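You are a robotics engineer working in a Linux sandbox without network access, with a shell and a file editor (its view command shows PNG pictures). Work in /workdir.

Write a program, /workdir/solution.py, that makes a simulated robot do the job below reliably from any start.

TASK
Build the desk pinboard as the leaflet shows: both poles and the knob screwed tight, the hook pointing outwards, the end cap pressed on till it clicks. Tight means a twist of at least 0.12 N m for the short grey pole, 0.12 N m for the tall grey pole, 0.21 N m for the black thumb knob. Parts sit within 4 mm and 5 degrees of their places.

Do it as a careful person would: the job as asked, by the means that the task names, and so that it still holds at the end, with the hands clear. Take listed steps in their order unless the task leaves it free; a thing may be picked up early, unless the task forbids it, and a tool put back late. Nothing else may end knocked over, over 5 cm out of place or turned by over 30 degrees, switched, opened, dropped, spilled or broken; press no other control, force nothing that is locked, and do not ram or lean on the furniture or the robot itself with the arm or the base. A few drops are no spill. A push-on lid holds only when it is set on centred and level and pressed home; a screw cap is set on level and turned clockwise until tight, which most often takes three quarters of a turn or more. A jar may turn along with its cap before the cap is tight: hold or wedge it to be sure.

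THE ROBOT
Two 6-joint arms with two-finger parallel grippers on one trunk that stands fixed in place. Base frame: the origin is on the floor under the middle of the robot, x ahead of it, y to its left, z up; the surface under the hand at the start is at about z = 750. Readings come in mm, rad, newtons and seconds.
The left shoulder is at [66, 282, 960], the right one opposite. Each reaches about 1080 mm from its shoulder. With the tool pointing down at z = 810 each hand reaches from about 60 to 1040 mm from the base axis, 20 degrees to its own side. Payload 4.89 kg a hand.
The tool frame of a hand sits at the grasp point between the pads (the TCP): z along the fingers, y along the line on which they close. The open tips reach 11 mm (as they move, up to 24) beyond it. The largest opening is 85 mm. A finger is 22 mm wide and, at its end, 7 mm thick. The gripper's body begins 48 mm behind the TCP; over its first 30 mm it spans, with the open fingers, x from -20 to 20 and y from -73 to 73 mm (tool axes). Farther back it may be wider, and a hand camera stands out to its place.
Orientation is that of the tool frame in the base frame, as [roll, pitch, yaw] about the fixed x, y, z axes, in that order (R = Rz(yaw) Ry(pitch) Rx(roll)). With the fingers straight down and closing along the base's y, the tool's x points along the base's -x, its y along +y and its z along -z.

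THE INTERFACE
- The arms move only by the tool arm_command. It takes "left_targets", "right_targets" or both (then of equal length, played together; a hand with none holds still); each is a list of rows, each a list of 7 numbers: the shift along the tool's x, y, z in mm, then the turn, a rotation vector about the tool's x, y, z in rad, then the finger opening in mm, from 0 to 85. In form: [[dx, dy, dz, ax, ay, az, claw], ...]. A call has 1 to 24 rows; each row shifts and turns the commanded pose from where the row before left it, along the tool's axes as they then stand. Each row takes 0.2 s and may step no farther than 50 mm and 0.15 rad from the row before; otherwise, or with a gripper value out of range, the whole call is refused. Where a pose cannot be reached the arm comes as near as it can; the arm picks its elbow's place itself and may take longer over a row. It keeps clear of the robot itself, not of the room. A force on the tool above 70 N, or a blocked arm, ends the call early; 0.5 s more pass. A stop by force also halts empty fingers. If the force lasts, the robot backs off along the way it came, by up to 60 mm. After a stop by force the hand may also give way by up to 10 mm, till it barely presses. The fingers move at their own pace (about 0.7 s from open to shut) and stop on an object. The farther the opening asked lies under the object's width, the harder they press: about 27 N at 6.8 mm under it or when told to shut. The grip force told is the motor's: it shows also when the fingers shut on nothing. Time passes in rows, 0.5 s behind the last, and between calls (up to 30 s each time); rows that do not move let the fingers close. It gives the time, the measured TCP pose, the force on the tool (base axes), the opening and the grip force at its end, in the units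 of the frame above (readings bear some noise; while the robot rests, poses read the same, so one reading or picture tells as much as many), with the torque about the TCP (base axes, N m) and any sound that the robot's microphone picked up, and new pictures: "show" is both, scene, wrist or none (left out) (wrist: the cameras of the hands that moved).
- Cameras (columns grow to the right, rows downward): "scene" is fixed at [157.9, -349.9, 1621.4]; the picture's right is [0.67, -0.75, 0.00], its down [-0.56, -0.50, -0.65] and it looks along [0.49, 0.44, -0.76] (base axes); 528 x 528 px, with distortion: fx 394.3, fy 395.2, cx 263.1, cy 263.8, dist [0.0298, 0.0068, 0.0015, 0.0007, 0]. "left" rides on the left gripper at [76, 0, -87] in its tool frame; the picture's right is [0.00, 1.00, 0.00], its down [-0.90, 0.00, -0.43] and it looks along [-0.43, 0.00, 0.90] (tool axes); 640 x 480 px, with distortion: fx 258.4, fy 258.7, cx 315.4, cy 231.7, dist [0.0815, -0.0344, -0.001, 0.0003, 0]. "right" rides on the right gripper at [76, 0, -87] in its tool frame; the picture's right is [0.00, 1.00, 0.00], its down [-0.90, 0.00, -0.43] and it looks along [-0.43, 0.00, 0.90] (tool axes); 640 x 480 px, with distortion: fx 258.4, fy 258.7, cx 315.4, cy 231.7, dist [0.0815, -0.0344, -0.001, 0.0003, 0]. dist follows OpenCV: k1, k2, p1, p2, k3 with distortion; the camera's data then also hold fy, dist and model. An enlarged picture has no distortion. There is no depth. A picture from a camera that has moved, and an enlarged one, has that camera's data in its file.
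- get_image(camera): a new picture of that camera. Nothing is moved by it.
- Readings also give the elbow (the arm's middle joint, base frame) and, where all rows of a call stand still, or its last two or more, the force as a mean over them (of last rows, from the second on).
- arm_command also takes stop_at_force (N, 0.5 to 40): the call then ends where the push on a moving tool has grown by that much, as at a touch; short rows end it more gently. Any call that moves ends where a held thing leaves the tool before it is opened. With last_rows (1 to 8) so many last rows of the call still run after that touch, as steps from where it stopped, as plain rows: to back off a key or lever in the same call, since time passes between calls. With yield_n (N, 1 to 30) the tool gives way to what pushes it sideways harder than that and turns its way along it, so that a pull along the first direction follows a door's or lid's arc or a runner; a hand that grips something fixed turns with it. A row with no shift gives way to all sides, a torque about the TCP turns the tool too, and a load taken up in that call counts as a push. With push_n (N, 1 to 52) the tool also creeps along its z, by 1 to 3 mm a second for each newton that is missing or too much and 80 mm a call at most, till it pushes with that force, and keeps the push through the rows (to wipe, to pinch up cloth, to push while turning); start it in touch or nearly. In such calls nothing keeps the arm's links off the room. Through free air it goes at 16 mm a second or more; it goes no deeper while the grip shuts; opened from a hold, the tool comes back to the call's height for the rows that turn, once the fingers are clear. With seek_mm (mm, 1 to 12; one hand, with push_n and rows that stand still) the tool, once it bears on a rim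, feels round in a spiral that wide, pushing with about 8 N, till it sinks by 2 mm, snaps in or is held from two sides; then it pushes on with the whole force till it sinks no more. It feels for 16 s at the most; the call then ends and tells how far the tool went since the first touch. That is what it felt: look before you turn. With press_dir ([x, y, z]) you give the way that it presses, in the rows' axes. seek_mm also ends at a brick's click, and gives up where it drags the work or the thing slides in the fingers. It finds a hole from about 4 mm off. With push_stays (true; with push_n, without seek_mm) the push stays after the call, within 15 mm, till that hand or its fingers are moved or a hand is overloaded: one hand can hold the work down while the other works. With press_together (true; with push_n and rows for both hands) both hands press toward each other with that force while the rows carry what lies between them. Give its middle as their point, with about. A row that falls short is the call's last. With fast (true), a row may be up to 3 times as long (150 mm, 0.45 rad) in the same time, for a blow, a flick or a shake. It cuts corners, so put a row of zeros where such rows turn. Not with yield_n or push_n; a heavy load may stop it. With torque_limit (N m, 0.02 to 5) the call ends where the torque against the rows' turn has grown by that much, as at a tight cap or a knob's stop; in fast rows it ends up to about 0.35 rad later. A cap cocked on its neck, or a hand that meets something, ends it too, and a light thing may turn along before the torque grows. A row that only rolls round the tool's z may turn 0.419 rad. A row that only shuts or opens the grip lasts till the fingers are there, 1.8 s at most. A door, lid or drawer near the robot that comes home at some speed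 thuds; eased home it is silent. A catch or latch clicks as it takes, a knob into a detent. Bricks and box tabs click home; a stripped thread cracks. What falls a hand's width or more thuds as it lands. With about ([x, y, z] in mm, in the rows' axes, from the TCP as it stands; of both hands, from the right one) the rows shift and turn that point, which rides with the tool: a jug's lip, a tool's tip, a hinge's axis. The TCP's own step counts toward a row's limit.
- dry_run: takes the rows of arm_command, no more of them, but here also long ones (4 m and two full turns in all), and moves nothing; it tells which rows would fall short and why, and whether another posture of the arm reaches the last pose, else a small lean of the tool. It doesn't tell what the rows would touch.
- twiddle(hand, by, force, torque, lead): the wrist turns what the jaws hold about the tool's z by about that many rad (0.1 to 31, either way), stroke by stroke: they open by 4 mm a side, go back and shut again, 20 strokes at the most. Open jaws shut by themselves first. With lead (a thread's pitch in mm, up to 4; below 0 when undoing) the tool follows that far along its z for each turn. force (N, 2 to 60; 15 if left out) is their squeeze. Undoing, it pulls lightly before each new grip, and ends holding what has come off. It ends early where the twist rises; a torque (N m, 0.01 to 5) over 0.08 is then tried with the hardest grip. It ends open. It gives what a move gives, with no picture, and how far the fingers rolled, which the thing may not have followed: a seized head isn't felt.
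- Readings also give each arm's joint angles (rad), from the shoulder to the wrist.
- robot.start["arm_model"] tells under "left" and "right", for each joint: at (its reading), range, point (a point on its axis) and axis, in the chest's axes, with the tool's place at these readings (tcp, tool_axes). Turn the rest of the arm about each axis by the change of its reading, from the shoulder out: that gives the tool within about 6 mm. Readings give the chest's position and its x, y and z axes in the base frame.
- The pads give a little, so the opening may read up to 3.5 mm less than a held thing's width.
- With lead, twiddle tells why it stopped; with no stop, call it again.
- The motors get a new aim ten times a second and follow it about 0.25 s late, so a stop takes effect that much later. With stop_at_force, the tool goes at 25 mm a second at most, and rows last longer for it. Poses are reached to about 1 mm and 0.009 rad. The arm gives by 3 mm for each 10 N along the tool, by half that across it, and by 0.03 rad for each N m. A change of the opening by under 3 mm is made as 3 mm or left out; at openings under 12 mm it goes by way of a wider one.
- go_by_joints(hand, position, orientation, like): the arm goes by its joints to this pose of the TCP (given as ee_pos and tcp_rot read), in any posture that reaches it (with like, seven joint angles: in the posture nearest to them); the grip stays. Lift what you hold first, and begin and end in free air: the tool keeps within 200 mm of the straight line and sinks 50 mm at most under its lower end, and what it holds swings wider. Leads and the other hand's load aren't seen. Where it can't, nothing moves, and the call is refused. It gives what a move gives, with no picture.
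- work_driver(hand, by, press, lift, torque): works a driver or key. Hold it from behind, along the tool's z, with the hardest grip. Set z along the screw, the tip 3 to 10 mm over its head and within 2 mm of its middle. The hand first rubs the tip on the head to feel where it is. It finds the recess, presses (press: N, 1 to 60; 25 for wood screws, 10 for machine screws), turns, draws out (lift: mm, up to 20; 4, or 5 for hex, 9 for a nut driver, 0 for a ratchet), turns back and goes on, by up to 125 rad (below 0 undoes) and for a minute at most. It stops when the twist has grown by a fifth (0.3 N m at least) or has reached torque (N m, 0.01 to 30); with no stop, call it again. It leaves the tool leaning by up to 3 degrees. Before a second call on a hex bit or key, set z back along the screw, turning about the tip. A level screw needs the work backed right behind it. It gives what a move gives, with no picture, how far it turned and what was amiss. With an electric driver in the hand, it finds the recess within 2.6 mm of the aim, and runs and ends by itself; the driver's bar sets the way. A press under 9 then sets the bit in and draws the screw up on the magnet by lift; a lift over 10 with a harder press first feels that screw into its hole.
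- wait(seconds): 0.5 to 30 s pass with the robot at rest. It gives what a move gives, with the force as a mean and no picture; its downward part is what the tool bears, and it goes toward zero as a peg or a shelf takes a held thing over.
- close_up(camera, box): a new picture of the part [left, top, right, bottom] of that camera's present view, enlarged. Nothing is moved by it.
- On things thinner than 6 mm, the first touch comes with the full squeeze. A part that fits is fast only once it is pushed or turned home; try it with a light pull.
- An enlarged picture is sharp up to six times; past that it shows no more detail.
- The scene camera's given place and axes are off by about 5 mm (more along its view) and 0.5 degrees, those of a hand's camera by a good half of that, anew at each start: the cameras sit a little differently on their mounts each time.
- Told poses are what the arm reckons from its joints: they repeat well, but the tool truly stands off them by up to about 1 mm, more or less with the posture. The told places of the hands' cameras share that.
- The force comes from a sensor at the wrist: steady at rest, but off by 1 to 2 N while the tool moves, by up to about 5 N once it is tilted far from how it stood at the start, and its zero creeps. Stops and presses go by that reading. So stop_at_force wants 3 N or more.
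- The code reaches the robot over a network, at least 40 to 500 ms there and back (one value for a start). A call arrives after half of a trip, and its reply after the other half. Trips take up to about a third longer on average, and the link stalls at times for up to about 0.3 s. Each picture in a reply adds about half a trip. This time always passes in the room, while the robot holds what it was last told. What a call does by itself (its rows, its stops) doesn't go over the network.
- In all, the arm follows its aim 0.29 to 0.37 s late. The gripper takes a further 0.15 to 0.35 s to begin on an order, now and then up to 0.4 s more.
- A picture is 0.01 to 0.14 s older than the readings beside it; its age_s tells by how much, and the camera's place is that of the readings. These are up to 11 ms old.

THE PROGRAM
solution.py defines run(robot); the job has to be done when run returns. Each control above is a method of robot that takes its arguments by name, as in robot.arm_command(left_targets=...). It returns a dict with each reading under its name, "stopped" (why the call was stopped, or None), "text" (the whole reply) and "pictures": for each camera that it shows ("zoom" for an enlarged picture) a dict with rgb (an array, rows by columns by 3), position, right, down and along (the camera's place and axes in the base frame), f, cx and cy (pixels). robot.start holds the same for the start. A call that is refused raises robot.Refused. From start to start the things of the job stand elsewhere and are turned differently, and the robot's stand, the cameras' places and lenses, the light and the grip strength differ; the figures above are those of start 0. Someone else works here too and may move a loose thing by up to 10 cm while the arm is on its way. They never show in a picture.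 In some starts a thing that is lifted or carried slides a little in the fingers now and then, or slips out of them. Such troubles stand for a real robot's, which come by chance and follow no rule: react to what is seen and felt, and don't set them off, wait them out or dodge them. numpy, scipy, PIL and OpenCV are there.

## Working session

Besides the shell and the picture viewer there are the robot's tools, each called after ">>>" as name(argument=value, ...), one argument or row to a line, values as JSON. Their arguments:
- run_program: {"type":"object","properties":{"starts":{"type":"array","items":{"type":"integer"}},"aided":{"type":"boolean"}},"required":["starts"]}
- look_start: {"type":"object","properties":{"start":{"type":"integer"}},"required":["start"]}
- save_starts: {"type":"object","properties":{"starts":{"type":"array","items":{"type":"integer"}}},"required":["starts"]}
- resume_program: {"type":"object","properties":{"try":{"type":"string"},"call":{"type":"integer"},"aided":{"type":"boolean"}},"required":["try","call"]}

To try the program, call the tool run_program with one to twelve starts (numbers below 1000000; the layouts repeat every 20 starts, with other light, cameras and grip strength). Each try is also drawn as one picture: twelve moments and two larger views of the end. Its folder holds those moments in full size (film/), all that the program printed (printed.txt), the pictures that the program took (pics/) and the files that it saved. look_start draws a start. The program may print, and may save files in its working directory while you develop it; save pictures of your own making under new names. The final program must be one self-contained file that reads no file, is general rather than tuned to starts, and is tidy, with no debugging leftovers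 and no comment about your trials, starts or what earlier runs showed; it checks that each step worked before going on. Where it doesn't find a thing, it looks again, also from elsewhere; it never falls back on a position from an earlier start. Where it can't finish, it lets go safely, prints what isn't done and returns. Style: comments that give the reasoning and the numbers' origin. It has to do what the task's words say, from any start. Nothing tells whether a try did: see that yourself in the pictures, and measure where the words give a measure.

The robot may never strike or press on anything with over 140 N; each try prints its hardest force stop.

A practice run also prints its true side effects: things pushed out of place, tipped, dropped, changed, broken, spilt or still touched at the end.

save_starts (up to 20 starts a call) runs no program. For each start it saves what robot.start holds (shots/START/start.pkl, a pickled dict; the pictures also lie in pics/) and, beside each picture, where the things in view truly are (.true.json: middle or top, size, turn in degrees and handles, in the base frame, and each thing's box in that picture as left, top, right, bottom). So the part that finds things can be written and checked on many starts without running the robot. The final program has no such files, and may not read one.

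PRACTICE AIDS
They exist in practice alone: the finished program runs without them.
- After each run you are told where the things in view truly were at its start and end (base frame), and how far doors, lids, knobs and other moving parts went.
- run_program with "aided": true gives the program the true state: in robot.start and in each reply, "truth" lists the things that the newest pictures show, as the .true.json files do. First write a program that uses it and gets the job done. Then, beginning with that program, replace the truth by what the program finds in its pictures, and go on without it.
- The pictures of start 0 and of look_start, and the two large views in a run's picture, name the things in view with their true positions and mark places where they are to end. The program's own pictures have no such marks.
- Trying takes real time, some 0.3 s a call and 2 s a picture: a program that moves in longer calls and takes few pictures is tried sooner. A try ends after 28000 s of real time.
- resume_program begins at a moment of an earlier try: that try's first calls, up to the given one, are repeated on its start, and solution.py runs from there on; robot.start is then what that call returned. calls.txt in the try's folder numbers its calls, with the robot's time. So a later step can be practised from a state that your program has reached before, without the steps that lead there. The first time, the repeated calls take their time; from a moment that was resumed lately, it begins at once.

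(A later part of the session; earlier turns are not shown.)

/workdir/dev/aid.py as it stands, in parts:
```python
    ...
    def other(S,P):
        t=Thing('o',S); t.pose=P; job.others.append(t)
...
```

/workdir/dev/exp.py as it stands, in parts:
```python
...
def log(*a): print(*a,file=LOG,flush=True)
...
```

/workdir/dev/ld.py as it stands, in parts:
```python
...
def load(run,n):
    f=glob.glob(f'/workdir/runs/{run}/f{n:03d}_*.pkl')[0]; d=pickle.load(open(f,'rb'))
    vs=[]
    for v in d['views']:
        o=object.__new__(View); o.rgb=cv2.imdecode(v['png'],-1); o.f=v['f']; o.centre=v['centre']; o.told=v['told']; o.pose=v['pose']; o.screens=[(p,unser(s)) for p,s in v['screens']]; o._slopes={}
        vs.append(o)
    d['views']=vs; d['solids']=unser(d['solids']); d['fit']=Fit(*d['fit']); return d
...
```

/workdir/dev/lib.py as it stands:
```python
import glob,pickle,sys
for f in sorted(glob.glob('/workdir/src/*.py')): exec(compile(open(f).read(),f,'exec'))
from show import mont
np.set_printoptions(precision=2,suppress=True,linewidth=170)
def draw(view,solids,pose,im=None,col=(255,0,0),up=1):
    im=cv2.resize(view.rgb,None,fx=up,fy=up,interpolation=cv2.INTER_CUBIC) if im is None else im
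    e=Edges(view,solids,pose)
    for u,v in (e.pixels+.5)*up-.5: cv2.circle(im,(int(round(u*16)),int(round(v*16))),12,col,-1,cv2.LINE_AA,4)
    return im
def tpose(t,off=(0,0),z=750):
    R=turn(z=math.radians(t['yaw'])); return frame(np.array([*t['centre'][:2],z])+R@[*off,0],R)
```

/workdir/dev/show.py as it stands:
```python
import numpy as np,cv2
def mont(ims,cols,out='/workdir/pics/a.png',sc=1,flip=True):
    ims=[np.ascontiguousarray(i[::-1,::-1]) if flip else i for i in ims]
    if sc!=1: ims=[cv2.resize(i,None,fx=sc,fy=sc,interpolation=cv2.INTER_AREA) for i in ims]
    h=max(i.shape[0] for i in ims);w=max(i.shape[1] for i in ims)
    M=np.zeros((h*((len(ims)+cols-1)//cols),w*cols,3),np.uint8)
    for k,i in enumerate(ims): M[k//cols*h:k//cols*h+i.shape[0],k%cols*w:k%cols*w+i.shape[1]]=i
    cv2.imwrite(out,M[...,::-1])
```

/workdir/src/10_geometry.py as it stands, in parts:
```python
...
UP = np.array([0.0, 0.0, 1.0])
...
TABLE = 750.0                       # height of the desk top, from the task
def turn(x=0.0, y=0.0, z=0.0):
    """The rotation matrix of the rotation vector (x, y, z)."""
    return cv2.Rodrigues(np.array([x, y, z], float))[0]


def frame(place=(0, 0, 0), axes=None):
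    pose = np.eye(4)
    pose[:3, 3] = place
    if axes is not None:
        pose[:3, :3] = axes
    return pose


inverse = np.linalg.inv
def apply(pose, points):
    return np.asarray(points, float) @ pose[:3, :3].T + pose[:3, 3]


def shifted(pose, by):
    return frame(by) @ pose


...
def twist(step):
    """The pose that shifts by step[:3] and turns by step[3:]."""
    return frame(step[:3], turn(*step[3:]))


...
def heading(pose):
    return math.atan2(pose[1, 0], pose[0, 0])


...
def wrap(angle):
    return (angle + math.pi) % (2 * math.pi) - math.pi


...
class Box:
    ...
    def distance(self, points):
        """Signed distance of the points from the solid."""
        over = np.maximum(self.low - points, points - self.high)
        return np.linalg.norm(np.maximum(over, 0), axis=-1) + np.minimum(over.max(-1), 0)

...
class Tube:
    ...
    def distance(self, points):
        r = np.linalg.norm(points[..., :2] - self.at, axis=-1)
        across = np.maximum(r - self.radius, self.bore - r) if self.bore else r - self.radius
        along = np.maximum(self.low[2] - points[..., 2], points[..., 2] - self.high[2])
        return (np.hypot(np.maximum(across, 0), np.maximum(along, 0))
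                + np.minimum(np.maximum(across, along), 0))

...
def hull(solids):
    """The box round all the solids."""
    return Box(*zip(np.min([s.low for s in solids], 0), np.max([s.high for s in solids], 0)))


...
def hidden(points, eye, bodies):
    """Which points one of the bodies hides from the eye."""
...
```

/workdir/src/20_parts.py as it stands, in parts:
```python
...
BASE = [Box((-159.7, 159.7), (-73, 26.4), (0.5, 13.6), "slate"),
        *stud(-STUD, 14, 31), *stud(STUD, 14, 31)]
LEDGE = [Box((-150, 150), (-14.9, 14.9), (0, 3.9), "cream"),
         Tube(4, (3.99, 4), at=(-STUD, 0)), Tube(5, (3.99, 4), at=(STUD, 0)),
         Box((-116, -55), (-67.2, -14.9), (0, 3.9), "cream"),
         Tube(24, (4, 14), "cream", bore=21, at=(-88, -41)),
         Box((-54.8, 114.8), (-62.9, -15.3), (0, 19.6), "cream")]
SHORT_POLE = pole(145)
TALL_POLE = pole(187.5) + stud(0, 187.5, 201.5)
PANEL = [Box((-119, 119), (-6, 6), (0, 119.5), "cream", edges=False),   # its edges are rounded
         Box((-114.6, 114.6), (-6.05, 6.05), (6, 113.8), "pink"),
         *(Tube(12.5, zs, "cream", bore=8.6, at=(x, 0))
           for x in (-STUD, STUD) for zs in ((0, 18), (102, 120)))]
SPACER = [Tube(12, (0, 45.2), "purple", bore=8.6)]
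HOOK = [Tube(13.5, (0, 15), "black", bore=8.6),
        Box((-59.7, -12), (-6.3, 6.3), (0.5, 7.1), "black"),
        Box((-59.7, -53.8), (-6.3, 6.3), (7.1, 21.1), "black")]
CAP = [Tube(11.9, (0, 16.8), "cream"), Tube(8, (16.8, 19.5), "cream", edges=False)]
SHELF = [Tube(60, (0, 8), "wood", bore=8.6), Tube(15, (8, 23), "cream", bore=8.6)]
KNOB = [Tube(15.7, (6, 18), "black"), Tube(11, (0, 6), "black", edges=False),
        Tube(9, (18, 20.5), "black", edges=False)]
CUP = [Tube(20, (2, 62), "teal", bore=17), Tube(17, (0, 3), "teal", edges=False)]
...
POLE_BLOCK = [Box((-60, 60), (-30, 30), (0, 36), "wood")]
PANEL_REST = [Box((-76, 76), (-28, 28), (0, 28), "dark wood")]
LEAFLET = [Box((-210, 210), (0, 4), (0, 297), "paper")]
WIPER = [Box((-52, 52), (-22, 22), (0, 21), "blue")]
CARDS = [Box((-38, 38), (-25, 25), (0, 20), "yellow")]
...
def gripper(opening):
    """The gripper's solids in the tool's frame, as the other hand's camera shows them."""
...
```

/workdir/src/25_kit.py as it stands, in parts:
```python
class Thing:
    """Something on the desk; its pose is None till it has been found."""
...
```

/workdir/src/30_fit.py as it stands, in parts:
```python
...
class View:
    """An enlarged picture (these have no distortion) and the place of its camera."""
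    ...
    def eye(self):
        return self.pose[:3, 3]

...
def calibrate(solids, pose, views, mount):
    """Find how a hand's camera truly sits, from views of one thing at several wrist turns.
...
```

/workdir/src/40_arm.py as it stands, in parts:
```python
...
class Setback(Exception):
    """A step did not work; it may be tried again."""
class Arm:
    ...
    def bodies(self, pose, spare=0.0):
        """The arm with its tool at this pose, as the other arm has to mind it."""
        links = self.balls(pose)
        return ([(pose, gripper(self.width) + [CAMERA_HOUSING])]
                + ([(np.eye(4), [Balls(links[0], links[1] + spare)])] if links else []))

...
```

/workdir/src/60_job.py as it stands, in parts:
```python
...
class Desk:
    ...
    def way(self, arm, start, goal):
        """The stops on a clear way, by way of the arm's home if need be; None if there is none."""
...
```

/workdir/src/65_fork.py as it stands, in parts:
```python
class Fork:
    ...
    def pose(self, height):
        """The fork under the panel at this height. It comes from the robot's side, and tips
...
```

>>> run_program(
  starts=[30,31,32,33,34,35,36,37,38,39],
  aided=true,
)

```text
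start 30: the program ran to its end; ended at 68 s after 54 calls; force stops 0; side effects: none; picture: runs/027_start30/film.png
truly, at the start (base frame, mm): pinboard base middle [657.0, 74.0, 765.0], turned 95.0 degrees; pen ledge middle [528.0, -14.0, 760.0], turned 90.0 degrees; pink felt panel middle [773.0, 333.0, 816.0], turned -99.0 degrees; headset hook middle [680.0, 354.0, 761.0], turned -100.0 degrees; purple spacer middle [636.0, -420.0, 772.0], turned 179.0 degrees; small maple shelf middle [540.0, 367.0, 761.0], turned -164.0 degrees; teal pen cup middle [536.0, 523.0, 781.0], turned -11.0 degrees; short grey pole middle [702.0, -279.0, 828.0], turned -100.0 degrees; tall grey pole middle [692.0, -342.0, 857.0], turned -100.0 degrees; cream end cap middle [630.0, -201.0, 760.0], turned 61.0 degrees; black thumb knob middle [737.0, -188.0, 760.0], turned 82.0 degrees; pole block middle [697.0, -311.0, 768.0], turned -100.0 degrees; board wiper middle [560.0, -485.0, 760.0], turned 4.0 degrees; yellow card pack middle [700.0, -485.0, 760.0], turned -6.0 degrees; pinboard leaflet middle [845.0, -50.0, 895.0], turned -89.0 degrees; panel rest middle [773.0, 333.0, 764.0], turned -99.0 degrees
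truly, at the end (base frame, mm): pinboard base middle [657.0, 74.0, 765.0], turned 95.0 degrees; pen ledge middle [528.0, -14.0, 760.0], turned 90.0 degrees; pink felt panel middle [773.0, 333.0, 816.0], turned -99.0 degrees; headset hook middle [680.0, 354.0, 761.0], turned -100.0 degrees; purple spacer middle [636.0, -420.0, 772.0], turned 179.0 degrees; small maple shelf middle [540.0, 367.0, 761.0], turned -164.0 degrees; teal pen cup middle [536.0, 523.0, 781.0], turned -11.0 degrees; short grey pole middle [702.0, -279.0, 828.0], turned -100.0 degrees; tall grey pole middle [692.0, -342.0, 857.0], turned -100.0 degrees; cream end cap middle [630.0, -201.0, 760.0], turned 61.0 degrees; black thumb knob middle [737.0, -188.0, 760.0], turned 82.0 degrees
truly, parts that move: brown kit box lid flap turns from 90 (shut) to 0 (open) degrees: 0 at the start, 0 to 0 on the way, 0 at the end

start 31: the program ran to its end; ended at 71 s after 54 calls; force stops 0; side effects: none; picture: runs/027_start31/film.png
truly, at the start (base frame, mm): pinboard base middle [682.0, -31.0, 765.0], turned 85.0 degrees; pen ledge middle [539.0, 31.0, 760.0], turned -91.0 degrees; pink felt panel middle [663.0, 297.0, 816.0], turned -76.0 degrees; headset hook middle [868.0, 200.0, 761.0], turned 93.0 degrees; purple spacer middle [488.0, -275.0, 772.0], turned -99.0 degrees; small maple shelf middle [522.0, 415.0, 761.0], turned -24.0 degrees; teal pen cup middle [774.0, 501.0, 781.0], turned 26.0 degrees; short grey pole middle [688.0, -263.0, 828.0], turned -80.0 degrees; tall grey pole middle [699.0, -326.0, 857.0], turned -80.0 degrees; cream end cap middle [575.0, -327.0, 760.0], turned -76.0 degrees; black thumb knob middle [557.0, -175.0, 760.0], turned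 -45.0 degrees; panel rest middle [663.0, 297.0, 764.0], turned -76.0 degrees; pole block middle [694.0, -294.0, 768.0], turned -80.0 degrees; pinboard leaflet middle [835.0, -135.0, 895.0], turned -88.0 degrees; board wiper middle [560.0, -485.0, 760.0], turned 4.0 degrees; yellow card pack middle [700.0, -485.0, 760.0], turned -6.0 degrees
truly, at the end (base frame, mm): pinboard base middle [682.0, -31.0, 765.0], turned 85.0 degrees; pen ledge middle [539.0, 31.0, 760.0], turned -91.0 degrees; pink felt panel middle [663.0, 297.0, 816.0], turned -76.0 degrees; headset hook middle [868.0, 200.0, 761.0], turned 93.0 degrees; purple spacer middle [488.0, -275.0, 772.0], turned -99.0 degrees; small maple shelf middle [522.0, 415.0, 761.0], turned -24.0 degrees; teal pen cup middle [774.0, 501.0, 781.0], turned 26.0 degrees; short grey pole middle [688.0, -263.0, 828.0], turned -80.0 degrees; tall grey pole middle [699.0, -326.0, 857.0], turned -80.0 degrees; cream end cap middle [575.0, -327.0, 760.0], turned -76.0 degrees; black thumb knob middle [557.0, -175.0, 760.0], turned -45.0 degrees

start 32: the program ran to its end; ended at 89 s after 54 calls; force stops 0; side effects: none; picture: runs/027_start32/film.png
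truly, at the start (base frame, mm): pinboard base middle [716.0, 30.0, 765.0], turned -93.0 degrees; pen ledge middle [586.0, 33.0, 760.0], turned -90.0 degrees; pink felt panel middle [806.0, 375.0, 816.0], turned -90.0 degrees; headset hook middle [887.0, 147.0, 761.0], turned 124.0 degrees; purple spacer middle [809.0, 14.0, 772.0], turned 76.0 degrees; small maple shelf middle [604.0, 295.0, 761.0], turned -112.0 degrees; teal pen cup middle [722.0, 292.0, 781.0], turned 81.0 degrees; short grey pole middle [689.0, -296.0, 828.0], turned -92.0 degrees; tall grey pole middle [687.0, -360.0, 857.0], turned -92.0 degrees; cream end cap middle [542.0, -158.0, 760.0], turned -4.0 degrees; black thumb knob middle [559.0, -316.0, 760.0], turned 68.0 degrees; pole block middle [688.0, -328.0, 768.0], turned -92.0 degrees; board wiper middle [610.0, -485.0, 760.0], turned 4.0 degrees; pinboard leaflet middle [908.0, -135.0, 895.0], turned -90.0 degrees; yellow card pack middle [750.0, -485.0, 760.0], turned -6.0 degrees; panel rest middle [806.0, 375.0, 764.0], turned -90.0 degrees
truly, at the end (base frame, mm): pinboard base middle [716.0, 30.0, 765.0], turned -93.0 degrees; pen ledge middle [586.0, 33.0, 760.0], turned -90.0 degrees; pink felt panel middle [806.0, 375.0, 816.0], turned -90.0 degrees; headset hook middle [887.0, 147.0, 761.0], turned 124.0 degrees; purple spacer middle [809.0, 14.0, 772.0], turned 76.0 degrees; small maple shelf middle [604.0, 295.0, 761.0], turned -112.0 degrees; teal pen cup middle [722.0, 292.0, 781.0], turned 81.0 degrees; short grey pole middle [689.0, -296.0, 828.0], turned -92.0 degrees; tall grey pole middle [687.0, -360.0, 857.0], turned -92.0 degrees; cream end cap middle [542.0, -158.0, 760.0], turned -4.0 degrees; black thumb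 knob middle [559.0, -316.0, 760.0], turned 68.0 degrees
truly, parts that move: brown kit box lid flap turns from 90 (shut) to 0 (open) degrees: 0 at the start, 0 to 0 on the way, 0 at the end

start 33: the program ran to its end; ended at 100 s after 54 calls; force stops 0; side effects: none; picture: runs/027_start33/film.png
truly, at the start (base frame, mm): pinboard base middle [699.0, 68.0, 765.0], turned -89.0 degrees; pen ledge middle [576.0, 46.0, 760.0], turned -89.0 degrees; pink felt panel middle [860.0, 411.0, 816.0], turned -94.0 degrees; headset hook middle [723.0, 588.0, 761.0], turned -176.0 degrees; purple spacer middle [666.0, -357.0, 772.0], turned -180.0 degrees; small maple shelf middle [698.0, 368.0, 761.0], turned 77.0 degrees; teal pen cup middle [783.0, 503.0, 781.0], turned -134.0 degrees; short grey pole middle [618.0, -188.0, 828.0], turned -61.0 degrees; tall grey pole middle [649.0, -244.0, 857.0], turned -61.0 degrees; cream end cap middle [591.0, -333.0, 760.0], turned 90.0 degrees; black thumb knob middle [764.0, -156.0, 760.0], turned 0.0 degrees; pole block middle [633.0, -216.0, 768.0], turned -61.0 degrees; board wiper middle [610.0, -435.0, 760.0], turned 4.0 degrees; yellow card pack middle [750.0, -435.0, 760.0], turned -6.0 degrees; pinboard leaflet middle [887.0, 34.0, 895.0], turned -88.0 degrees
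truly, at the end (base frame, mm): pinboard base middle [699.0, 68.0, 765.0], turned -89.0 degrees; pen ledge middle [576.0, 46.0, 760.0], turned -89.0 degrees; pink felt panel middle [860.0, 411.0, 816.0], turned -94.0 degrees; headset hook middle [723.0, 588.0, 761.0], turned -176.0 degrees; purple spacer middle [666.0, -357.0, 772.0], turned -180.0 degrees; small maple shelf middle [698.0, 368.0, 761.0], turned 77.0 degrees; teal pen cup middle [783.0, 503.0, 781.0], turned -134.0 degrees; short grey pole middle [618.0, -188.0, 828.0], turned -61.0 degrees; tall grey pole middle [649.0, -244.0, 857.0], turned -61.0 degrees; cream end cap middle [591.0, -333.0, 760.0], turned 90.0 degrees; black thumb knob middle [764.0, -156.0, 760.0], turned 0.0 degrees

start 34: the program ran to its end; ended at 68 s after 54 calls; force stops 0; side effects: none; picture: runs/027_start34/film.png
truly, at the start (base frame, mm): pinboard base middle [650.0, 14.0, 765.0], turned -95.0 degrees; pen ledge middle [516.0, 41.0, 760.0], turned -95.0 degrees; pink felt panel middle [810.0, 328.0, 816.0], turned -85.0 degrees; headset hook middle [673.0, 331.0, 761.0], turned 68.0 degrees; purple spacer middle [478.0, -261.0, 772.0], turned -15.0 degrees; small maple shelf middle [540.0, 376.0, 761.0], turned 8.0 degrees; teal pen cup middle [571.0, 483.0, 781.0], turned 4.0 degrees; short grey pole middle [632.0, -249.0, 828.0], turned -76.0 degrees; tall grey pole middle [648.0, -311.0, 857.0], turned -76.0 degrees; cream end cap middle [661.0, -391.0, 760.0], turned -147.0 degrees; black thumb knob middle [530.0, -173.0, 760.0], turned 81.0 degrees; pole block middle [640.0, -280.0, 768.0], turned -76.0 degrees; pinboard leaflet middle [838.0, -79.0, 895.0], turned -92.0 degrees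; yellow card pack middle [700.0, -485.0, 760.0], turned -6.0 degrees; board wiper middle [560.0, -485.0, 760.0], turned 4.0 degrees
truly, at the end (base frame, mm): pinboard base middle [650.0, 14.0, 765.0], turned -95.0 degrees; pen ledge middle [516.0, 41.0, 760.0], turned -95.0 degrees; pink felt panel middle [810.0, 328.0, 816.0], turned -85.0 degrees; headset hook middle [673.0, 331.0, 761.0], turned 68.0 degrees; purple spacer middle [478.0, -261.0, 772.0], turned -15.0 degrees; small maple shelf middle [540.0, 376.0, 761.0], turned 8.0 degrees; teal pen cup middle [571.0, 483.0, 781.0], turned 4.0 degrees; short grey pole middle [632.0, -249.0, 828.0], turned -76.0 degrees; tall grey pole middle [648.0, -311.0, 857.0], turned -76.0 degrees; cream end cap middle [661.0, -391.0, 760.0], turned -147.0 degrees; black thumb knob middle [530.0, -173.0, 760.0], turned 81.0 degrees

start 35: the program ran to its end; ended at 74 s after 54 calls; force stops 0; side effects: none; picture: runs/027_start35/film.png
truly, at the start (base frame, mm): pinboard base middle [722.0, 104.0, 765.0], turned -82.0 degrees; pen ledge middle [583.0, 110.0, 760.0], turned -91.0 degrees; pink felt panel middle [807.0, 445.0, 816.0], turned -90.0 degrees; headset hook middle [709.0, 393.0, 761.0], turned 175.0 degrees; purple spacer middle [585.0, -264.0, 772.0], turned 86.0 degrees; small maple shelf middle [592.0, 363.0, 761.0], turned -92.0 degrees; teal pen cup middle [893.0, 414.0, 781.0], turned -43.0 degrees; short grey pole middle [737.0, -122.0, 828.0], turned -104.0 degrees; tall grey pole middle [721.0, -184.0, 857.0], turned -104.0 degrees; cream end cap middle [639.0, -303.0, 760.0], turned -31.0 degrees; black thumb knob middle [608.0, -214.0, 760.0], turned -19.0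 degrees; board wiper middle [610.0, -385.0, 760.0], turned 4.0 degrees; pole block middle [729.0, -153.0, 768.0], turned -104.0 degrees; yellow card pack middle [750.0, -385.0, 760.0], turned -6.0 degrees; panel rest middle [807.0, 445.0, 764.0], turned -90.0 degrees; brown kit box lid flap middle [690.0, -482.0, 751.0], turned to 0.0 degrees (shut 90.0, open 0.0)
truly, at the end (base frame, mm): pinboard base middle [722.0, 104.0, 765.0], turned -82.0 degrees; pen ledge middle [583.0, 110.0, 760.0], turned -91.0 degrees; pink felt panel middle [807.0, 445.0, 816.0], turned -90.0 degrees; headset hook middle [709.0, 393.0, 761.0], turned 175.0 degrees; purple spacer middle [585.0, -264.0, 772.0], turned 86.0 degrees; small maple shelf middle [592.0, 363.0, 761.0], turned -92.0 degrees; teal pen cup middle [893.0, 414.0, 781.0], turned -43.0 degrees; short grey pole middle [737.0, -122.0, 828.0], turned -104.0 degrees; tall grey pole middle [721.0, -184.0, 857.0], turned -104.0 degrees; cream end cap middle [639.0, -303.0, 760.0], turned -31.0 degrees; black thumb knob middle [608.0, -214.0, 760.0], turned -19.0 degrees
truly, parts that move: brown kit box lid flap turns from 90 (shut) to 0 (open) degrees: 0 at the start, 0 to 0 on the way, 0 at the end

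start 36: the program ran to its end; ended at 70 s after 54 calls; force stops 0; side effects: none; picture: runs/027_start36/film.png
truly, at the start (base frame, mm): pinboard base middle [757.0, 154.0, 765.0], turned -87.0 degrees; pen ledge middle [622.0, 141.0, 760.0], turned -95.0 degrees; pink felt panel middle [886.0, 455.0, 816.0], turned -89.0 degrees; headset hook middle [645.0, 622.0, 761.0], turned 22.0 degrees; purple spacer middle [598.0, -310.0, 772.0], turned 112.0 degrees; small maple shelf middle [688.0, 470.0, 761.0], turned -116.0 degrees; teal pen cup middle [784.0, 638.0, 781.0], turned -112.0 degrees; short grey pole middle [742.0, -132.0, 828.0], turned -119.0 degrees; tall grey pole middle [711.0, -188.0, 857.0], turned -119.0 degrees; cream end cap middle [709.0, -320.0, 760.0], turned -1.0 degrees; black thumb knob middle [690.0, -53.0, 760.0], turned -19.0 degrees; pole block middle [727.0, -160.0, 768.0], turned -119.0 degrees; board wiper middle [660.0, -385.0, 760.0], turned 4.0 degrees
truly, at the end (base frame, mm): pinboard base middle [757.0, 154.0, 765.0], turned -87.0 degrees; pen ledge middle [622.0, 141.0, 760.0], turned -95.0 degrees; pink felt panel middle [886.0, 455.0, 816.0], turned -89.0 degrees; headset hook middle [645.0, 622.0, 761.0], turned 22.0 degrees; purple spacer middle [598.0, -310.0, 772.0], turned 112.0 degrees; small maple shelf middle [688.0, 470.0, 761.0], turned -116.0 degrees; teal pen cup middle [784.0, 638.0, 781.0], turned -112.0 degrees; short grey pole middle [742.0, -132.0, 828.0], turned -119.0 degrees; tall grey pole middle [711.0, -188.0, 857.0], turned -119.0 degrees; cream end cap middle [709.0, -320.0, 760.0], turned -1.0 degrees; black thumb knob middle [690.0, -53.0, 760.0], turned -19.0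 degrees

start 37: the program ran to its end; ended at 73 s after 54 calls; force stops 0; side effects: none; picture: runs/027_start37/film.png
truly, at the start (base frame, mm): pinboard base middle [684.0, 8.0, 765.0], turned -91.0 degrees; pen ledge middle [546.0, 84.0, 760.0], turned 92.0 degrees; pink felt panel middle [761.0, 357.0, 816.0], turned -93.0 degrees; headset hook middle [848.0, 177.0, 761.0], turned -155.0 degrees; purple spacer middle [536.0, -200.0, 772.0], turned 167.0 degrees; small maple shelf middle [619.0, 322.0, 761.0], turned 10.0 degrees; teal pen cup middle [551.0, 432.0, 781.0], turned -15.0 degrees; short grey pole middle [704.0, -281.0, 828.0], turned -74.0 degrees; tall grey pole middle [722.0, -342.0, 857.0], turned -74.0 degrees; cream end cap middle [576.0, -112.0, 760.0], turned 107.0 degrees; black thumb knob middle [513.0, -317.0, 760.0], turned -147.0 degrees; pole block middle [713.0, -311.0, 768.0], turned -74.0 degrees; pinboard leaflet middle [855.0, -88.0, 895.0], turned -92.0 degrees; board wiper middle [560.0, -485.0, 760.0], turned 4.0 degrees; panel rest middle [761.0, 357.0, 764.0], turned -93.0 degrees; yellow card pack middle [700.0, -485.0, 760.0], turned -6.0 degrees
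truly, at the end (base frame, mm): pinboard base middle [684.0, 8.0, 765.0], turned -91.0 degrees; pen ledge middle [546.0, 84.0, 760.0], turned 92.0 degrees; pink felt panel middle [761.0, 357.0, 816.0], turned -93.0 degrees; headset hook middle [848.0, 177.0, 761.0], turned -155.0 degrees; purple spacer middle [536.0, -200.0, 772.0], turned 167.0 degrees; small maple shelf middle [619.0, 322.0, 761.0], turned 10.0 degrees; teal pen cup middle [551.0, 432.0, 781.0], turned -15.0 degrees; short grey pole middle [704.0, -281.0, 828.0], turned -74.0 degrees; tall grey pole middle [722.0, -342.0, 857.0], turned -74.0 degrees; cream end cap middle [576.0, -112.0, 760.0], turned 107.0 degrees; black thumb knob middle [513.0, -317.0, 760.0], turned -147.0 degrees

start 38: the program ran to its end; ended at 72 s after 54 calls; force stops 0; side effects: none; picture: runs/027_start38/film.png
truly, at the start (base frame, mm): pinboard base middle [735.0, 113.0, 765.0], turned -95.0 degrees; pen ledge middle [587.0, 135.0, 760.0], turned -94.0 degrees; pink felt panel middle [867.0, 421.0, 816.0], turned -98.0 degrees; headset hook middle [741.0, 505.0, 761.0], turned -103.0 degrees; purple spacer middle [716.0, -120.0, 772.0], turned 167.0 degrees; small maple shelf middle [595.0, 497.0, 761.0], turned -28.0 degrees; teal pen cup middle [765.0, 610.0, 781.0], turned -66.0 degrees; short grey pole middle [774.0, -200.0, 828.0], turned -106.0 degrees; tall grey pole middle [756.0, -261.0, 857.0], turned -106.0 degrees; cream end cap middle [641.0, -118.0, 760.0], turned -19.0 degrees; black thumb knob middle [593.0, -190.0, 760.0], turned 170.0 degrees; panel rest middle [867.0, 421.0, 764.0], turned -98.0 degrees; board wiper middle [610.0, -385.0, 760.0], turned 4.0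 degrees; pole block middle [765.0, -231.0, 768.0], turned -106.0 degrees; yellow card pack middle [750.0, -385.0, 760.0], turned -6.0 degrees
truly, at the end (base frame, mm): pinboard base middle [735.0, 113.0, 765.0], turned -95.0 degrees; pen ledge middle [587.0, 135.0, 760.0], turned -94.0 degrees; pink felt panel middle [867.0, 421.0, 816.0], turned -98.0 degrees; headset hook middle [741.0, 505.0, 761.0], turned -103.0 degrees; purple spacer middle [716.0, -120.0, 772.0], turned 167.0 degrees; small maple shelf middle [595.0, 497.0, 761.0], turned -28.0 degrees; teal pen cup middle [765.0, 610.0, 781.0], turned -66.0 degrees; short grey pole middle [774.0, -200.0, 828.0], turned -106.0 degrees; tall grey pole middle [756.0, -261.0, 857.0], turned -106.0 degrees; cream end cap middle [641.0, -118.0, 760.0], turned -19.0 degrees; black thumb knob middle [593.0, -190.0, 760.0], turned 170.0 degrees

start 39: the program crashed; ended at 7 s after 8 calls; force stops 0; side effects: none; picture: runs/027_start39/film.png
truly, at the start (base frame, mm): pinboard base middle [602.0, 146.0, 765.0], turned -89.0 degrees; pen ledge middle [489.0, 150.0, 760.0], turned -90.0 degrees; pink felt panel middle [647.0, 487.0, 816.0], turned -72.0 degrees; headset hook middle [776.0, 480.0, 761.0], turned 84.0 degrees; purple spacer middle [695.0, 28.0, 772.0], turned 7.0 degrees; small maple shelf middle [510.0, 390.0, 761.0], turned -92.0 degrees; teal pen cup middle [506.0, 617.0, 781.0], turned 165.0 degrees; short grey pole middle [665.0, -117.0, 828.0], turned -73.0 degrees; tall grey pole middle [684.0, -178.0, 857.0], turned -73.0 degrees; cream end cap middle [534.0, -60.0, 760.0], turned 23.0 degrees; black thumb knob middle [537.0, -156.0, 760.0], turned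 -22.0 degrees; panel rest middle [647.0, 487.0, 764.0], turned -72.0 degrees; pole block middle [675.0, -148.0, 768.0], turned -73.0 degrees; pinboard leaflet middle [809.0, 40.0, 895.0], turned -90.0 degrees
truly, at the end (base frame, mm): pinboard base middle [602.0, 146.0, 765.0], turned -89.0 degrees; pen ledge middle [489.0, 150.0, 760.0], turned -90.0 degrees; pink felt panel middle [647.0, 487.0, 816.0], turned -72.0 degrees; headset hook middle [776.0, 480.0, 761.0], turned 84.0 degrees; purple spacer middle [695.0, 28.0, 772.0], turned 7.0 degrees; small maple shelf middle [510.0, 390.0, 761.0], turned -92.0 degrees; teal pen cup middle [506.0, 617.0, 781.0], turned 165.0 degrees; short grey pole middle [665.0, -117.0, 828.0], turned -73.0 degrees; tall grey pole middle [684.0, -178.0, 857.0], turned -73.0 degrees; cream end cap middle [534.0, -60.0, 760.0], turned 23.0 degrees; black thumb knob middle [537.0, -156.0, 760.0], turned -22.0 degrees
Traceback (most recent call last):
  File "solution.py", line 1397, in run
    w=T['board wiper']['centre']; back,left=w[0]+400,w[1]+1068
      ~^^^^^^^^^^^^^^^
KeyError: 'board wiper'
```

```bash
cd /workdir
cat > src/35_scan.py <<'E'

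# ======================================================================================
# Finding things by their colours, in several views at once
# ======================================================================================

# How each colour differs from the desk beside it, and by how much that varies: in the
# logarithms of green, of red over green and of blue over green. Light and colour cast
# cancel out in these differences.
COLOURS = {
    "desk": ((0, 0, 0), (0.45, 0.025, 0.035)),
    "slate": ((-0.3, -0.09, 0.17), (0.25, 0.04, 0.06)),
    "black": ((-1.0, -0.07, 0.14), (0.3, 0.05, 0.08)),
    "grey": ((-0.15, -0.06, 0.06), (0.25, 0.03, 0.04)),
    "cream": ((0.3, -0.06, 0.11), (0.25, 0.035, 0.05)),
    "paper": ((0.25, -0.06, 0.09), (0.35, 0.035, 0.05)),
    "wood": ((0, 0.09, -0.17), (0.35, 0.05, 0.07)),
    "pink": ((-0.2, 0.3, 0.1), (0.4, 0.1, 0.08)),
    "teal": ((-0.4, -0.67, 0.12), (0.5, 0.25, 0.1)),
    "purple": ((-0.7, 0.04, 0.5), (0.5, 0.08, 0.15)),
    "blue": ((-0.2, -0.41, 0.68), (0.5, 0.15, 0.2)),
    "yellow": ((0.3, 0, -0.8), (0.4, 0.1, 0.3)),
}
VOXEL = 4.0   # mm; a quarter of the thinnest thing that is looked for


class Tints:
    """The colours of one view. `patch` is a box round a piece of the desk top."""

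    def __init__(self, view, patch):
        self.view = view
        red, green, blue = cv2.split(np.log(cv2.GaussianBlur(view.rgb.astype(np.float32), (0, 0), 1) + 8))
        tints = np.dstack([green, red - green, blue - green])
        rows, columns = np.mgrid[1.5:green.shape[0]:4, 1.5:green.shape[1]:4]
        slopes = (np.c_[columns.ravel(), rows.ravel()] - view.centre) / view.f
        rays = np.c_[slopes, np.ones(len(slopes))] @ view.pose[:3, :3].T
        self.ground = view.eye + rays * (view.eye[2] - TABLE) / np.maximum(-rays[:, 2:], 0.1)
        self.open = ~self.covered(view.screens)
        on_desk = self.mask(patch.distance(self.ground) < 1) & self.open
        # The desk's hue is the commonest on the patch; it is warmer than most things on it.
        hues = tints[on_desk][::7, 1:]
        hue = np.array([np.percentile(hues[:, 0], 65), np.percentile(hues[:, 1], 35)])
        for _ in range(6):
            hue = np.average(hues, 0, np.exp(-((hues - hue) ** 2).sum(1) / 0.03 ** 2) + 1e-9)
        tints[..., 1:] -= hue
        bare = (on_desk & (np.linalg.norm(tints[..., 1:], axis=2) < 0.04)).astype(np.float32)
        tints -= (cv2.GaussianBlur(tints * bare[..., None], (0, 0), 25) + 0.01 * tints[bare > 0].mean(0)) / (
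            cv2.GaussianBlur(bare, (0, 0), 25)[..., None] + 0.01)
        self.tints, self._matches = tints, {}

    def mask(self, flags):
        """From the coarse grid of rays to the picture's pixels."""
        height, width = self.view.rgb.shape[:2]
        return cv2.resize(flags.reshape(-1, width // 4).astype(np.float32), (width, height)) > 0

    def covered(self, bodies):
        return self.mask(hidden(self.ground, self.view.eye, bodies))

    def likeness(self, colour):
        middle, tolerance = np.float32(COLOURS[colour])
        return np.exp(-0.5 * (((self.tints - middle) / tolerance) ** 2).sum(2))

    def match(self, colour):
        """For each pixel 0 to 1: whether it has this colour rather than the desk's or any other."""
        if colour not in self._matches:
            like = self.likeness(colour)
            self._matches[colour] = like / (like + 0.03 + (0 if colour == "desk" else self.likeness("desk")))
        return self._matches[colour]


def template(thing):
    """For each of a thing's colours: points inside it, and points 7 mm outside the thing."""
    random = np.random.default_rng(0)
    points = random.uniform(thing.hull.low - 9, thing.hull.high + 9, (40000, 3))
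    solids = [solid for solid in thing.solids if solid.colour]
    distances = np.array([solid.distance(points) for solid in solids])
    colours = np.array([solid.colour for solid in solids])[distances.argmin(0)]
    depth = distances.min(0)
    return {colour: (points[(colours == colour) & (depth < -1)][:120],
                     points[(colours == colour) & (np.abs(depth - 7) < 2)][:160]) for colour in set(colours)}


class Scan:
    """The space over the desk, seen from several places.

    A point inside a thing has that thing's colour in every view; a point beside it has not.
    """

    def __init__(self, views, top, patch=None):
        self.views = views
        self.tints = [Tints(view, patch or top) for view in views]
        self.low = np.array([*(top.low[:2] - 20), TABLE + VOXEL / 2])
        self.size = np.array([*np.ceil((top.high - top.low + 40)[:2] / VOXEL), 52], int)

    def level(self, colour, height):
        """The share of the views that show this colour, for each cell of the desk at a height."""
        total = 0
        for tints in self.tints:
            view = tints.view
            to_camera = view.pose[:3, :3].T @ np.c_[VOXEL * np.eye(3)[:, 1::-1], [*self.low[:2], height] - view.eye]
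            lens = np.array([[view.f, 0, view.centre[0]], [0, view.f, view.centre[1]], [0, 0, 1]])
            votes = np.dstack([tints.match(colour) * tints.open, tints.open]).astype(np.float32)
            total = total + cv2.warpPerspective(votes, lens @ to_camera, tuple(self.size[1::-1]),
                                                flags=cv2.WARP_INVERSE_MAP | cv2.INTER_LINEAR)
        return total[..., 0] / (total[..., 1] + 0.3)
E
cat > dev/sd.py <<'E'
from lib import *
CAM=frame((76,0,-87),np.array([[0,1,0],[-.902,0,-.431],[-.431,0,.902]]).T)
class FR:
    def __init__(s,n): s.start=pickle.load(open(f'/workdir/shots/{n%20}/start.pkl','rb'))
def mk(rgb,f,centre,told,mount,screens):
    o=object.__new__(View); o.rgb=rgb; o.f=f; o.centre=centre; o.told=told; o.pose=told@mount; o.screens=screens; o._slopes={}; return o
def data(s,cal=True):
    if s>=20:
        D=pickle.load(open(f'/workdir/runs/027_start{s}/data.pkl','rb')); A={h:Arm(FR(s),h) for h in('left','right')}
        f=lambda d:mk(cv2.imdecode(d['png'],-1),d['f'],d['centre'],d['told'],D['cal'][d['hand']] if cal else np.eye(4),[(d['tool'],gripper(85))]+A['left' if d['hand']=='right' else 'right'].bodies(d['other']))
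        return [f(d) for d in D['first']],[f(d) for d in D['stations']],D['truth']
    D=pickle.load(open(f'/workdir/runs/005_start{s}/data.pkl','rb')); T=D['truth']; M={h:np.eye(4) for h in('left','right')}
    if cal:
        for h in M: M[h],Q,e=calibrate(LEDGE,tpose(T['pen ledge'],(0,26)),[View(z,np.eye(4)) for z,_ in D['cal'][h]],np.eye(4))
    vs=[View(z,M[h]) for h,z in D['survey']]
    for v in vs: v.screens=[(v.told@inverse(CAM),gripper(85))]
    return None,vs,T
ALL=list(range(10))+list(range(30,39))
E
cd dev; python3 - <<'E'
from sd import *
import time
ims=[]
for s in range(30,39):
    F,V,T=data(s,False); t=time.time()
    sc=Scan(F,Box((300,1200),(-900,900),(750,750)),Box((600,850),(-600,550),(750,750)))
    m=sc.level('desk',750); w=T['board wiper']['centre']
    im=np.dstack([m*255]*3).astype(np.uint8)
    for x in(w[0]-80,w[0]+400): im[int((x-sc.low[0])/4),::4]=(255,0,0)
    im[::4,int((w[1]+1068-sc.low[1])/4)]=(255,0,0)
    ims.append(im); print(time.time()-t)
mont(ims,3,sc=1.3)
E
```

```text
0.3924570083618164
0.30480170249938965
0.322920560836792
0.317537784576416
0.3239283561706543
0.30815839767456055
0.31851696968078613
0.31076788902282715
0.3165469169616699
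```

View /workdir/pics/a.png

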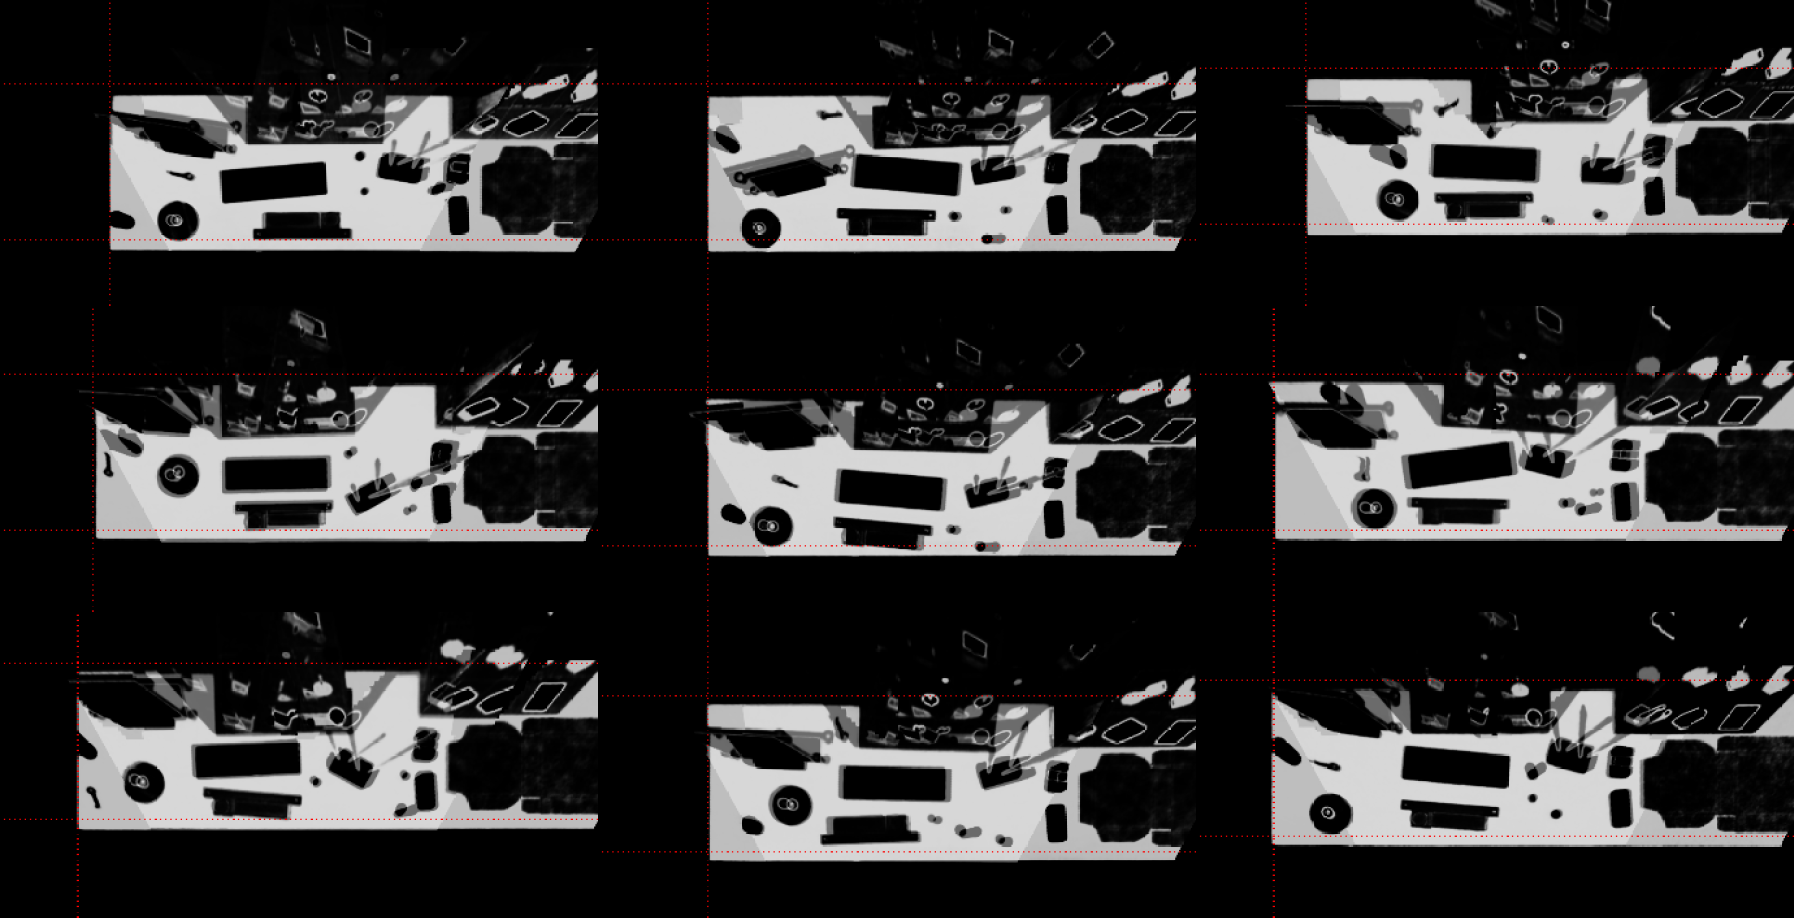

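```bash
cd /workdir; cat >> src/35_scan.py <<'E'

    def desk_top(self):
        """The box round the largest piece of desk colour."""
        bare = cv2.morphologyEx(np.uint8(self.level("desk", TABLE) > 0.3), cv2.MORPH_OPEN, np.ones((7, 7)))
        pieces = cv2.connectedComponentsWithStats(bare)[2][1:]
        if not len(pieces) or pieces[:, 4].max() * VOXEL ** 2 < 300 ** 2:
            raise Setback("the desk is not in view")
        column, row, width, depth, _ = pieces[pieces[:, 4].argmax()]
        corner = self.low[:2] + VOXEL * np.array([row, column])
        return Box(*zip(corner, corner + VOXEL * np.array([depth - 1, width - 1])), (TABLE, TABLE))

    def explain(self, thing):
        """Take the pixels that show a thing out of the search for the next ones."""
        for tints in self.tints:
            cover = cv2.dilate(np.uint8(tints.covered([thing.body])), np.ones((3, 3))) > 0
            tints.open = tints.open & ~cover

    def judge(self, thing):
        """A function that tells for poses of the thing how well the colours agree, up to 1."""
        points = template(thing)
        volumes = {colour: np.dstack([self.level(colour, self.low[2] + VOXEL * k) for k in range(self.size[2])])
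                   for colour in points}

        def score(poses, use=None):
            total = 0
            for colour, groups in points.items():
                for group, sign in zip(groups, (1, -1)):
                    places = group[:use] @ poses[:, :3, :3].transpose(0, 2, 1) + poses[:, None, :3, 3]
                    cells = np.rint((places - self.low) / VOXEL).astype(int)
                    counts = (cells[..., 2] >= 0) & (cells[..., 2] < self.size[2])
                    values = volumes[colour][tuple(np.clip(cells, 0, self.size - 1).transpose(2, 0, 1))]
                    total = total + sign * (values * counts).sum(1) / np.maximum(counts.sum(1), 1)
            return total / len(points)
        return score

    def candidates(self, thing, score, rest, count=3):
        """The best few poses of a thing that rests on the desk in this way."""
        middle = (thing.hull.low + thing.hull.high) / 2
        rest = shifted(rest, apply(rest, middle) * [-1, -1, 0])
        places = self.low + VOXEL * np.mgrid[5:self.size[0] - 5:2, 5:self.size[1] - 5:2, :1].reshape(3, -1).T
        shortlist = []
        for yaw in [0] if thing.round and abs(rest[2, 2]) > 0.9 else np.radians(range(0, 360, 10)):
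            poses = np.tile(frame(TABLE * UP, turn(z=yaw)) @ rest, (len(places), 1, 1))
            poses[:, :2, 3] += places[:, :2]
            shortlist.append(poses[np.argsort(-score(poses, 10))[:150]])
        poses = np.vstack(shortlist)
        poses, found = poses[np.argsort(-score(poses))], []
        while len(poses) and len(found) < count:
            found.append(polish(score, poses[0], middle, (6, 6, 0, 0, 0, 0.08)))
            poses = poses[np.linalg.norm((poses - poses[0])[:, :3] @ [*middle, 1], axis=1) > 30]
        return found


def polish(score, pose, middle, spread):
    """Climb to the best pose nearby, by ever smaller random steps."""
    random = np.random.default_rng(0)
    for share in (1, 1, 0.6, 0.6, 0.3, 0.3, 0.15):
        about = frame(apply(pose, middle))
        trials = np.array([pose] + [about @ twist(step) @ inverse(about) @ pose
                                    for step in random.normal(0, share, (60, 6)) * spread])
        pose = trials[score(trials).argmax()]
    return pose
E
sed -i 's/(0, 0, 28), "dark wood"/(0, 0, 28), "wood"/; s/"dark wood"/"wood"/' src/20_parts.py
mv src/35_scan.py src/45_scan.py
cat > dev/d1.py <<'E'
from sd import *
import time
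I=np.eye(4); up6=frame((0,0,6))
L=[('pinboard leaflet',LEAFLET,frame(axes=turn(x=-.24)),(0,-66),1),('kit box leaflet',LEAFLET,frame(axes=turn(x=-.24)),(0,-66),1),('pink felt panel',PANEL,up6,(0,0),2),('pinboard base',BASE,I,(0,23.3),1),('pen ledge',LEDGE,I,(0,26),1),
('small maple shelf',SHELF,I,(0,0),24),('teal pen cup',CUP,I,(0,0),24),('tall grey pole',TALL_POLE,up6,(0,0),24),('short grey pole',SHORT_POLE,up6,(0,0),24),('pole block',POLE_BLOCK,I,(0,0),2),
('purple spacer',SPACER,I,(0,0),24),('headset hook',HOOK,I,(23.3,0),1),('black thumb knob',KNOB,I,(0,0),24),('cream end cap',CAP,I,(0,0),24),('board wiper',WIPER,I,(0,0),2),('yellow card pack',CARDS,I,(0,0),2)]
for s in map(int,sys.argv[1:]):
    F,V,T=data(s,False); w=T['board wiper']['centre']; t0=time.time()
    top=Box((w[0]-112,w[0]+365),(-950,w[1]+1065),(750,750))
    if F: top2=Scan(F,Box((300,1200),(-950,950),(750,750)),Box((600,850),(-600,550),(750,750))).desk_top(); print('desk',top2.low-top.low,top2.high-top.high)
    sc=Scan(V,top); o=[]
    for n,S,rest,off,sp in L:
        th=Thing(n,S,sp); score=sc.judge(th); C=sc.candidates(th,score,rest); v=score(np.array(C)); k=np.argsort(-v); th.pose=C[k[0]]; sc.explain(th)
        e=''
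        if n in T:
            P=tpose(T[n],off); e=f"{np.linalg.norm((P-th.pose)[:2,3]):.0f}"+('' if sp>2 else f"/{math.degrees(wrap(sp*(heading(th.pose)-heading(P)))/sp):.0f}")
        else: e=f'?{th.pose[0,3]-w[0]:.0f},{th.pose[1,3]-w[1]:.0f}'
        o.append(f"{n.split()[-1][:5]} {e} {100*v[k[0]]:.0f}:{100*v[k[1]]:.0f}")
    print(s,'|'.join(o),f'{time.time()-t0:.0f}s',flush=True)
E
cd dev; (python3 d1.py 30 31 32 > /tmp/a & python3 d1.py 0 3 6 > /tmp/b; wait); cat /tmp/a /tmp/b
```

```text
desk [-4. 92.  0.] [-1. -2.  0.]
30 leafl 594/-80 15:13|leafl ?365,16 15:12|panel 7/1 25:23|base 46/-180 44:43|ledge 104/-175 37:36|shelf 4 48:22|cup 6 30:13|pole 63 27:26|pole 359 29:28|block 4/0 48:42|space 6 62:22|hook 4/-2 64:39|knob 4 68:22|cap 4 71:52|wiper 5/-1 52:52|pack 7/-4 32:27 19s
desk [-4. 88.  0.] [-5. -2.  0.]
31 leafl 497/-97 17:17|leafl ?19,925 12:11|panel 24/-0 22:19|base 39/179 44:37|ledge 66/-3 40:38|shelf 8 23:17|cup 5 35:15|pole 65 31:29|pole 317 38:30|block 6/-2 50:38|space 7 56:25|hook 4/-3 63:35|knob 6 68:29|cap 9 65:45|wiper 6/-3 52:52|pack 6/-6 31:27 18s
desk [-2. 60.  0.] [ 5. -6.  0.]
32 leafl 724/-84 14:13|leafl ?305,-169 14:14|panel 39/0 23:21|base 3/1 44:42|ledge 102/179 41:40|shelf 6 51:19|cup 8 32:12|pole 65 37:31|pole 284 33:31|block 5/-0 54:36|space 5 49:25|hook 1/-3 52:41|knob 1 69:37|cap 472 49:47|wiper 2/0 57:57|pack 3/-4 33:29 17s
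0 leafl 519/-177 20:16|leafl ?266,1103 12:9|panel 43/-1 21:18|base 44/179 40:39|ledge 99/-179 39:35|shelf 6 45:17|cup 5 35:12|pole 5 38:35|pole 7 42:25|block 6/-2 44:37|space 6 64:21|hook 3/0 43:34|knob 9 61:34|cap 7 71:48|wiper 6/1 49:49|pack 29/-73 28:26 12s
3 leafl 556/-178 22:16|leafl 1291/-77 13:11|panel 2/-0 21:21|base 1/-1 42:36|ledge 58/1 37:36|shelf 2 47:19|cup 3 27:13|pole 65 37:37|pole 67 36:29|block 4/1 44:37|space 3 64:19|hook 2/-2 60:34|knob 4 49:33|cap 5 69:51|wiper 4/-1 49:48|pack 30/-70 28:25 12s
6 leafl 555/-177 17:15|leafl ?337,988 17:11|panel 516/-20 18:15|base 3/0 44:42|ledge 96/-168 35:35|shelf 5 47:25|cup 2 31:20|pole 66 35:34|pole 82 40:38|block 2/-0 41:37|space 1 52:25|hook 2/-2 63:35|knob 3 68:28|cap 2 55:52|wiper 2/-1 50:50|pack 38/-67 28:27 11s
```

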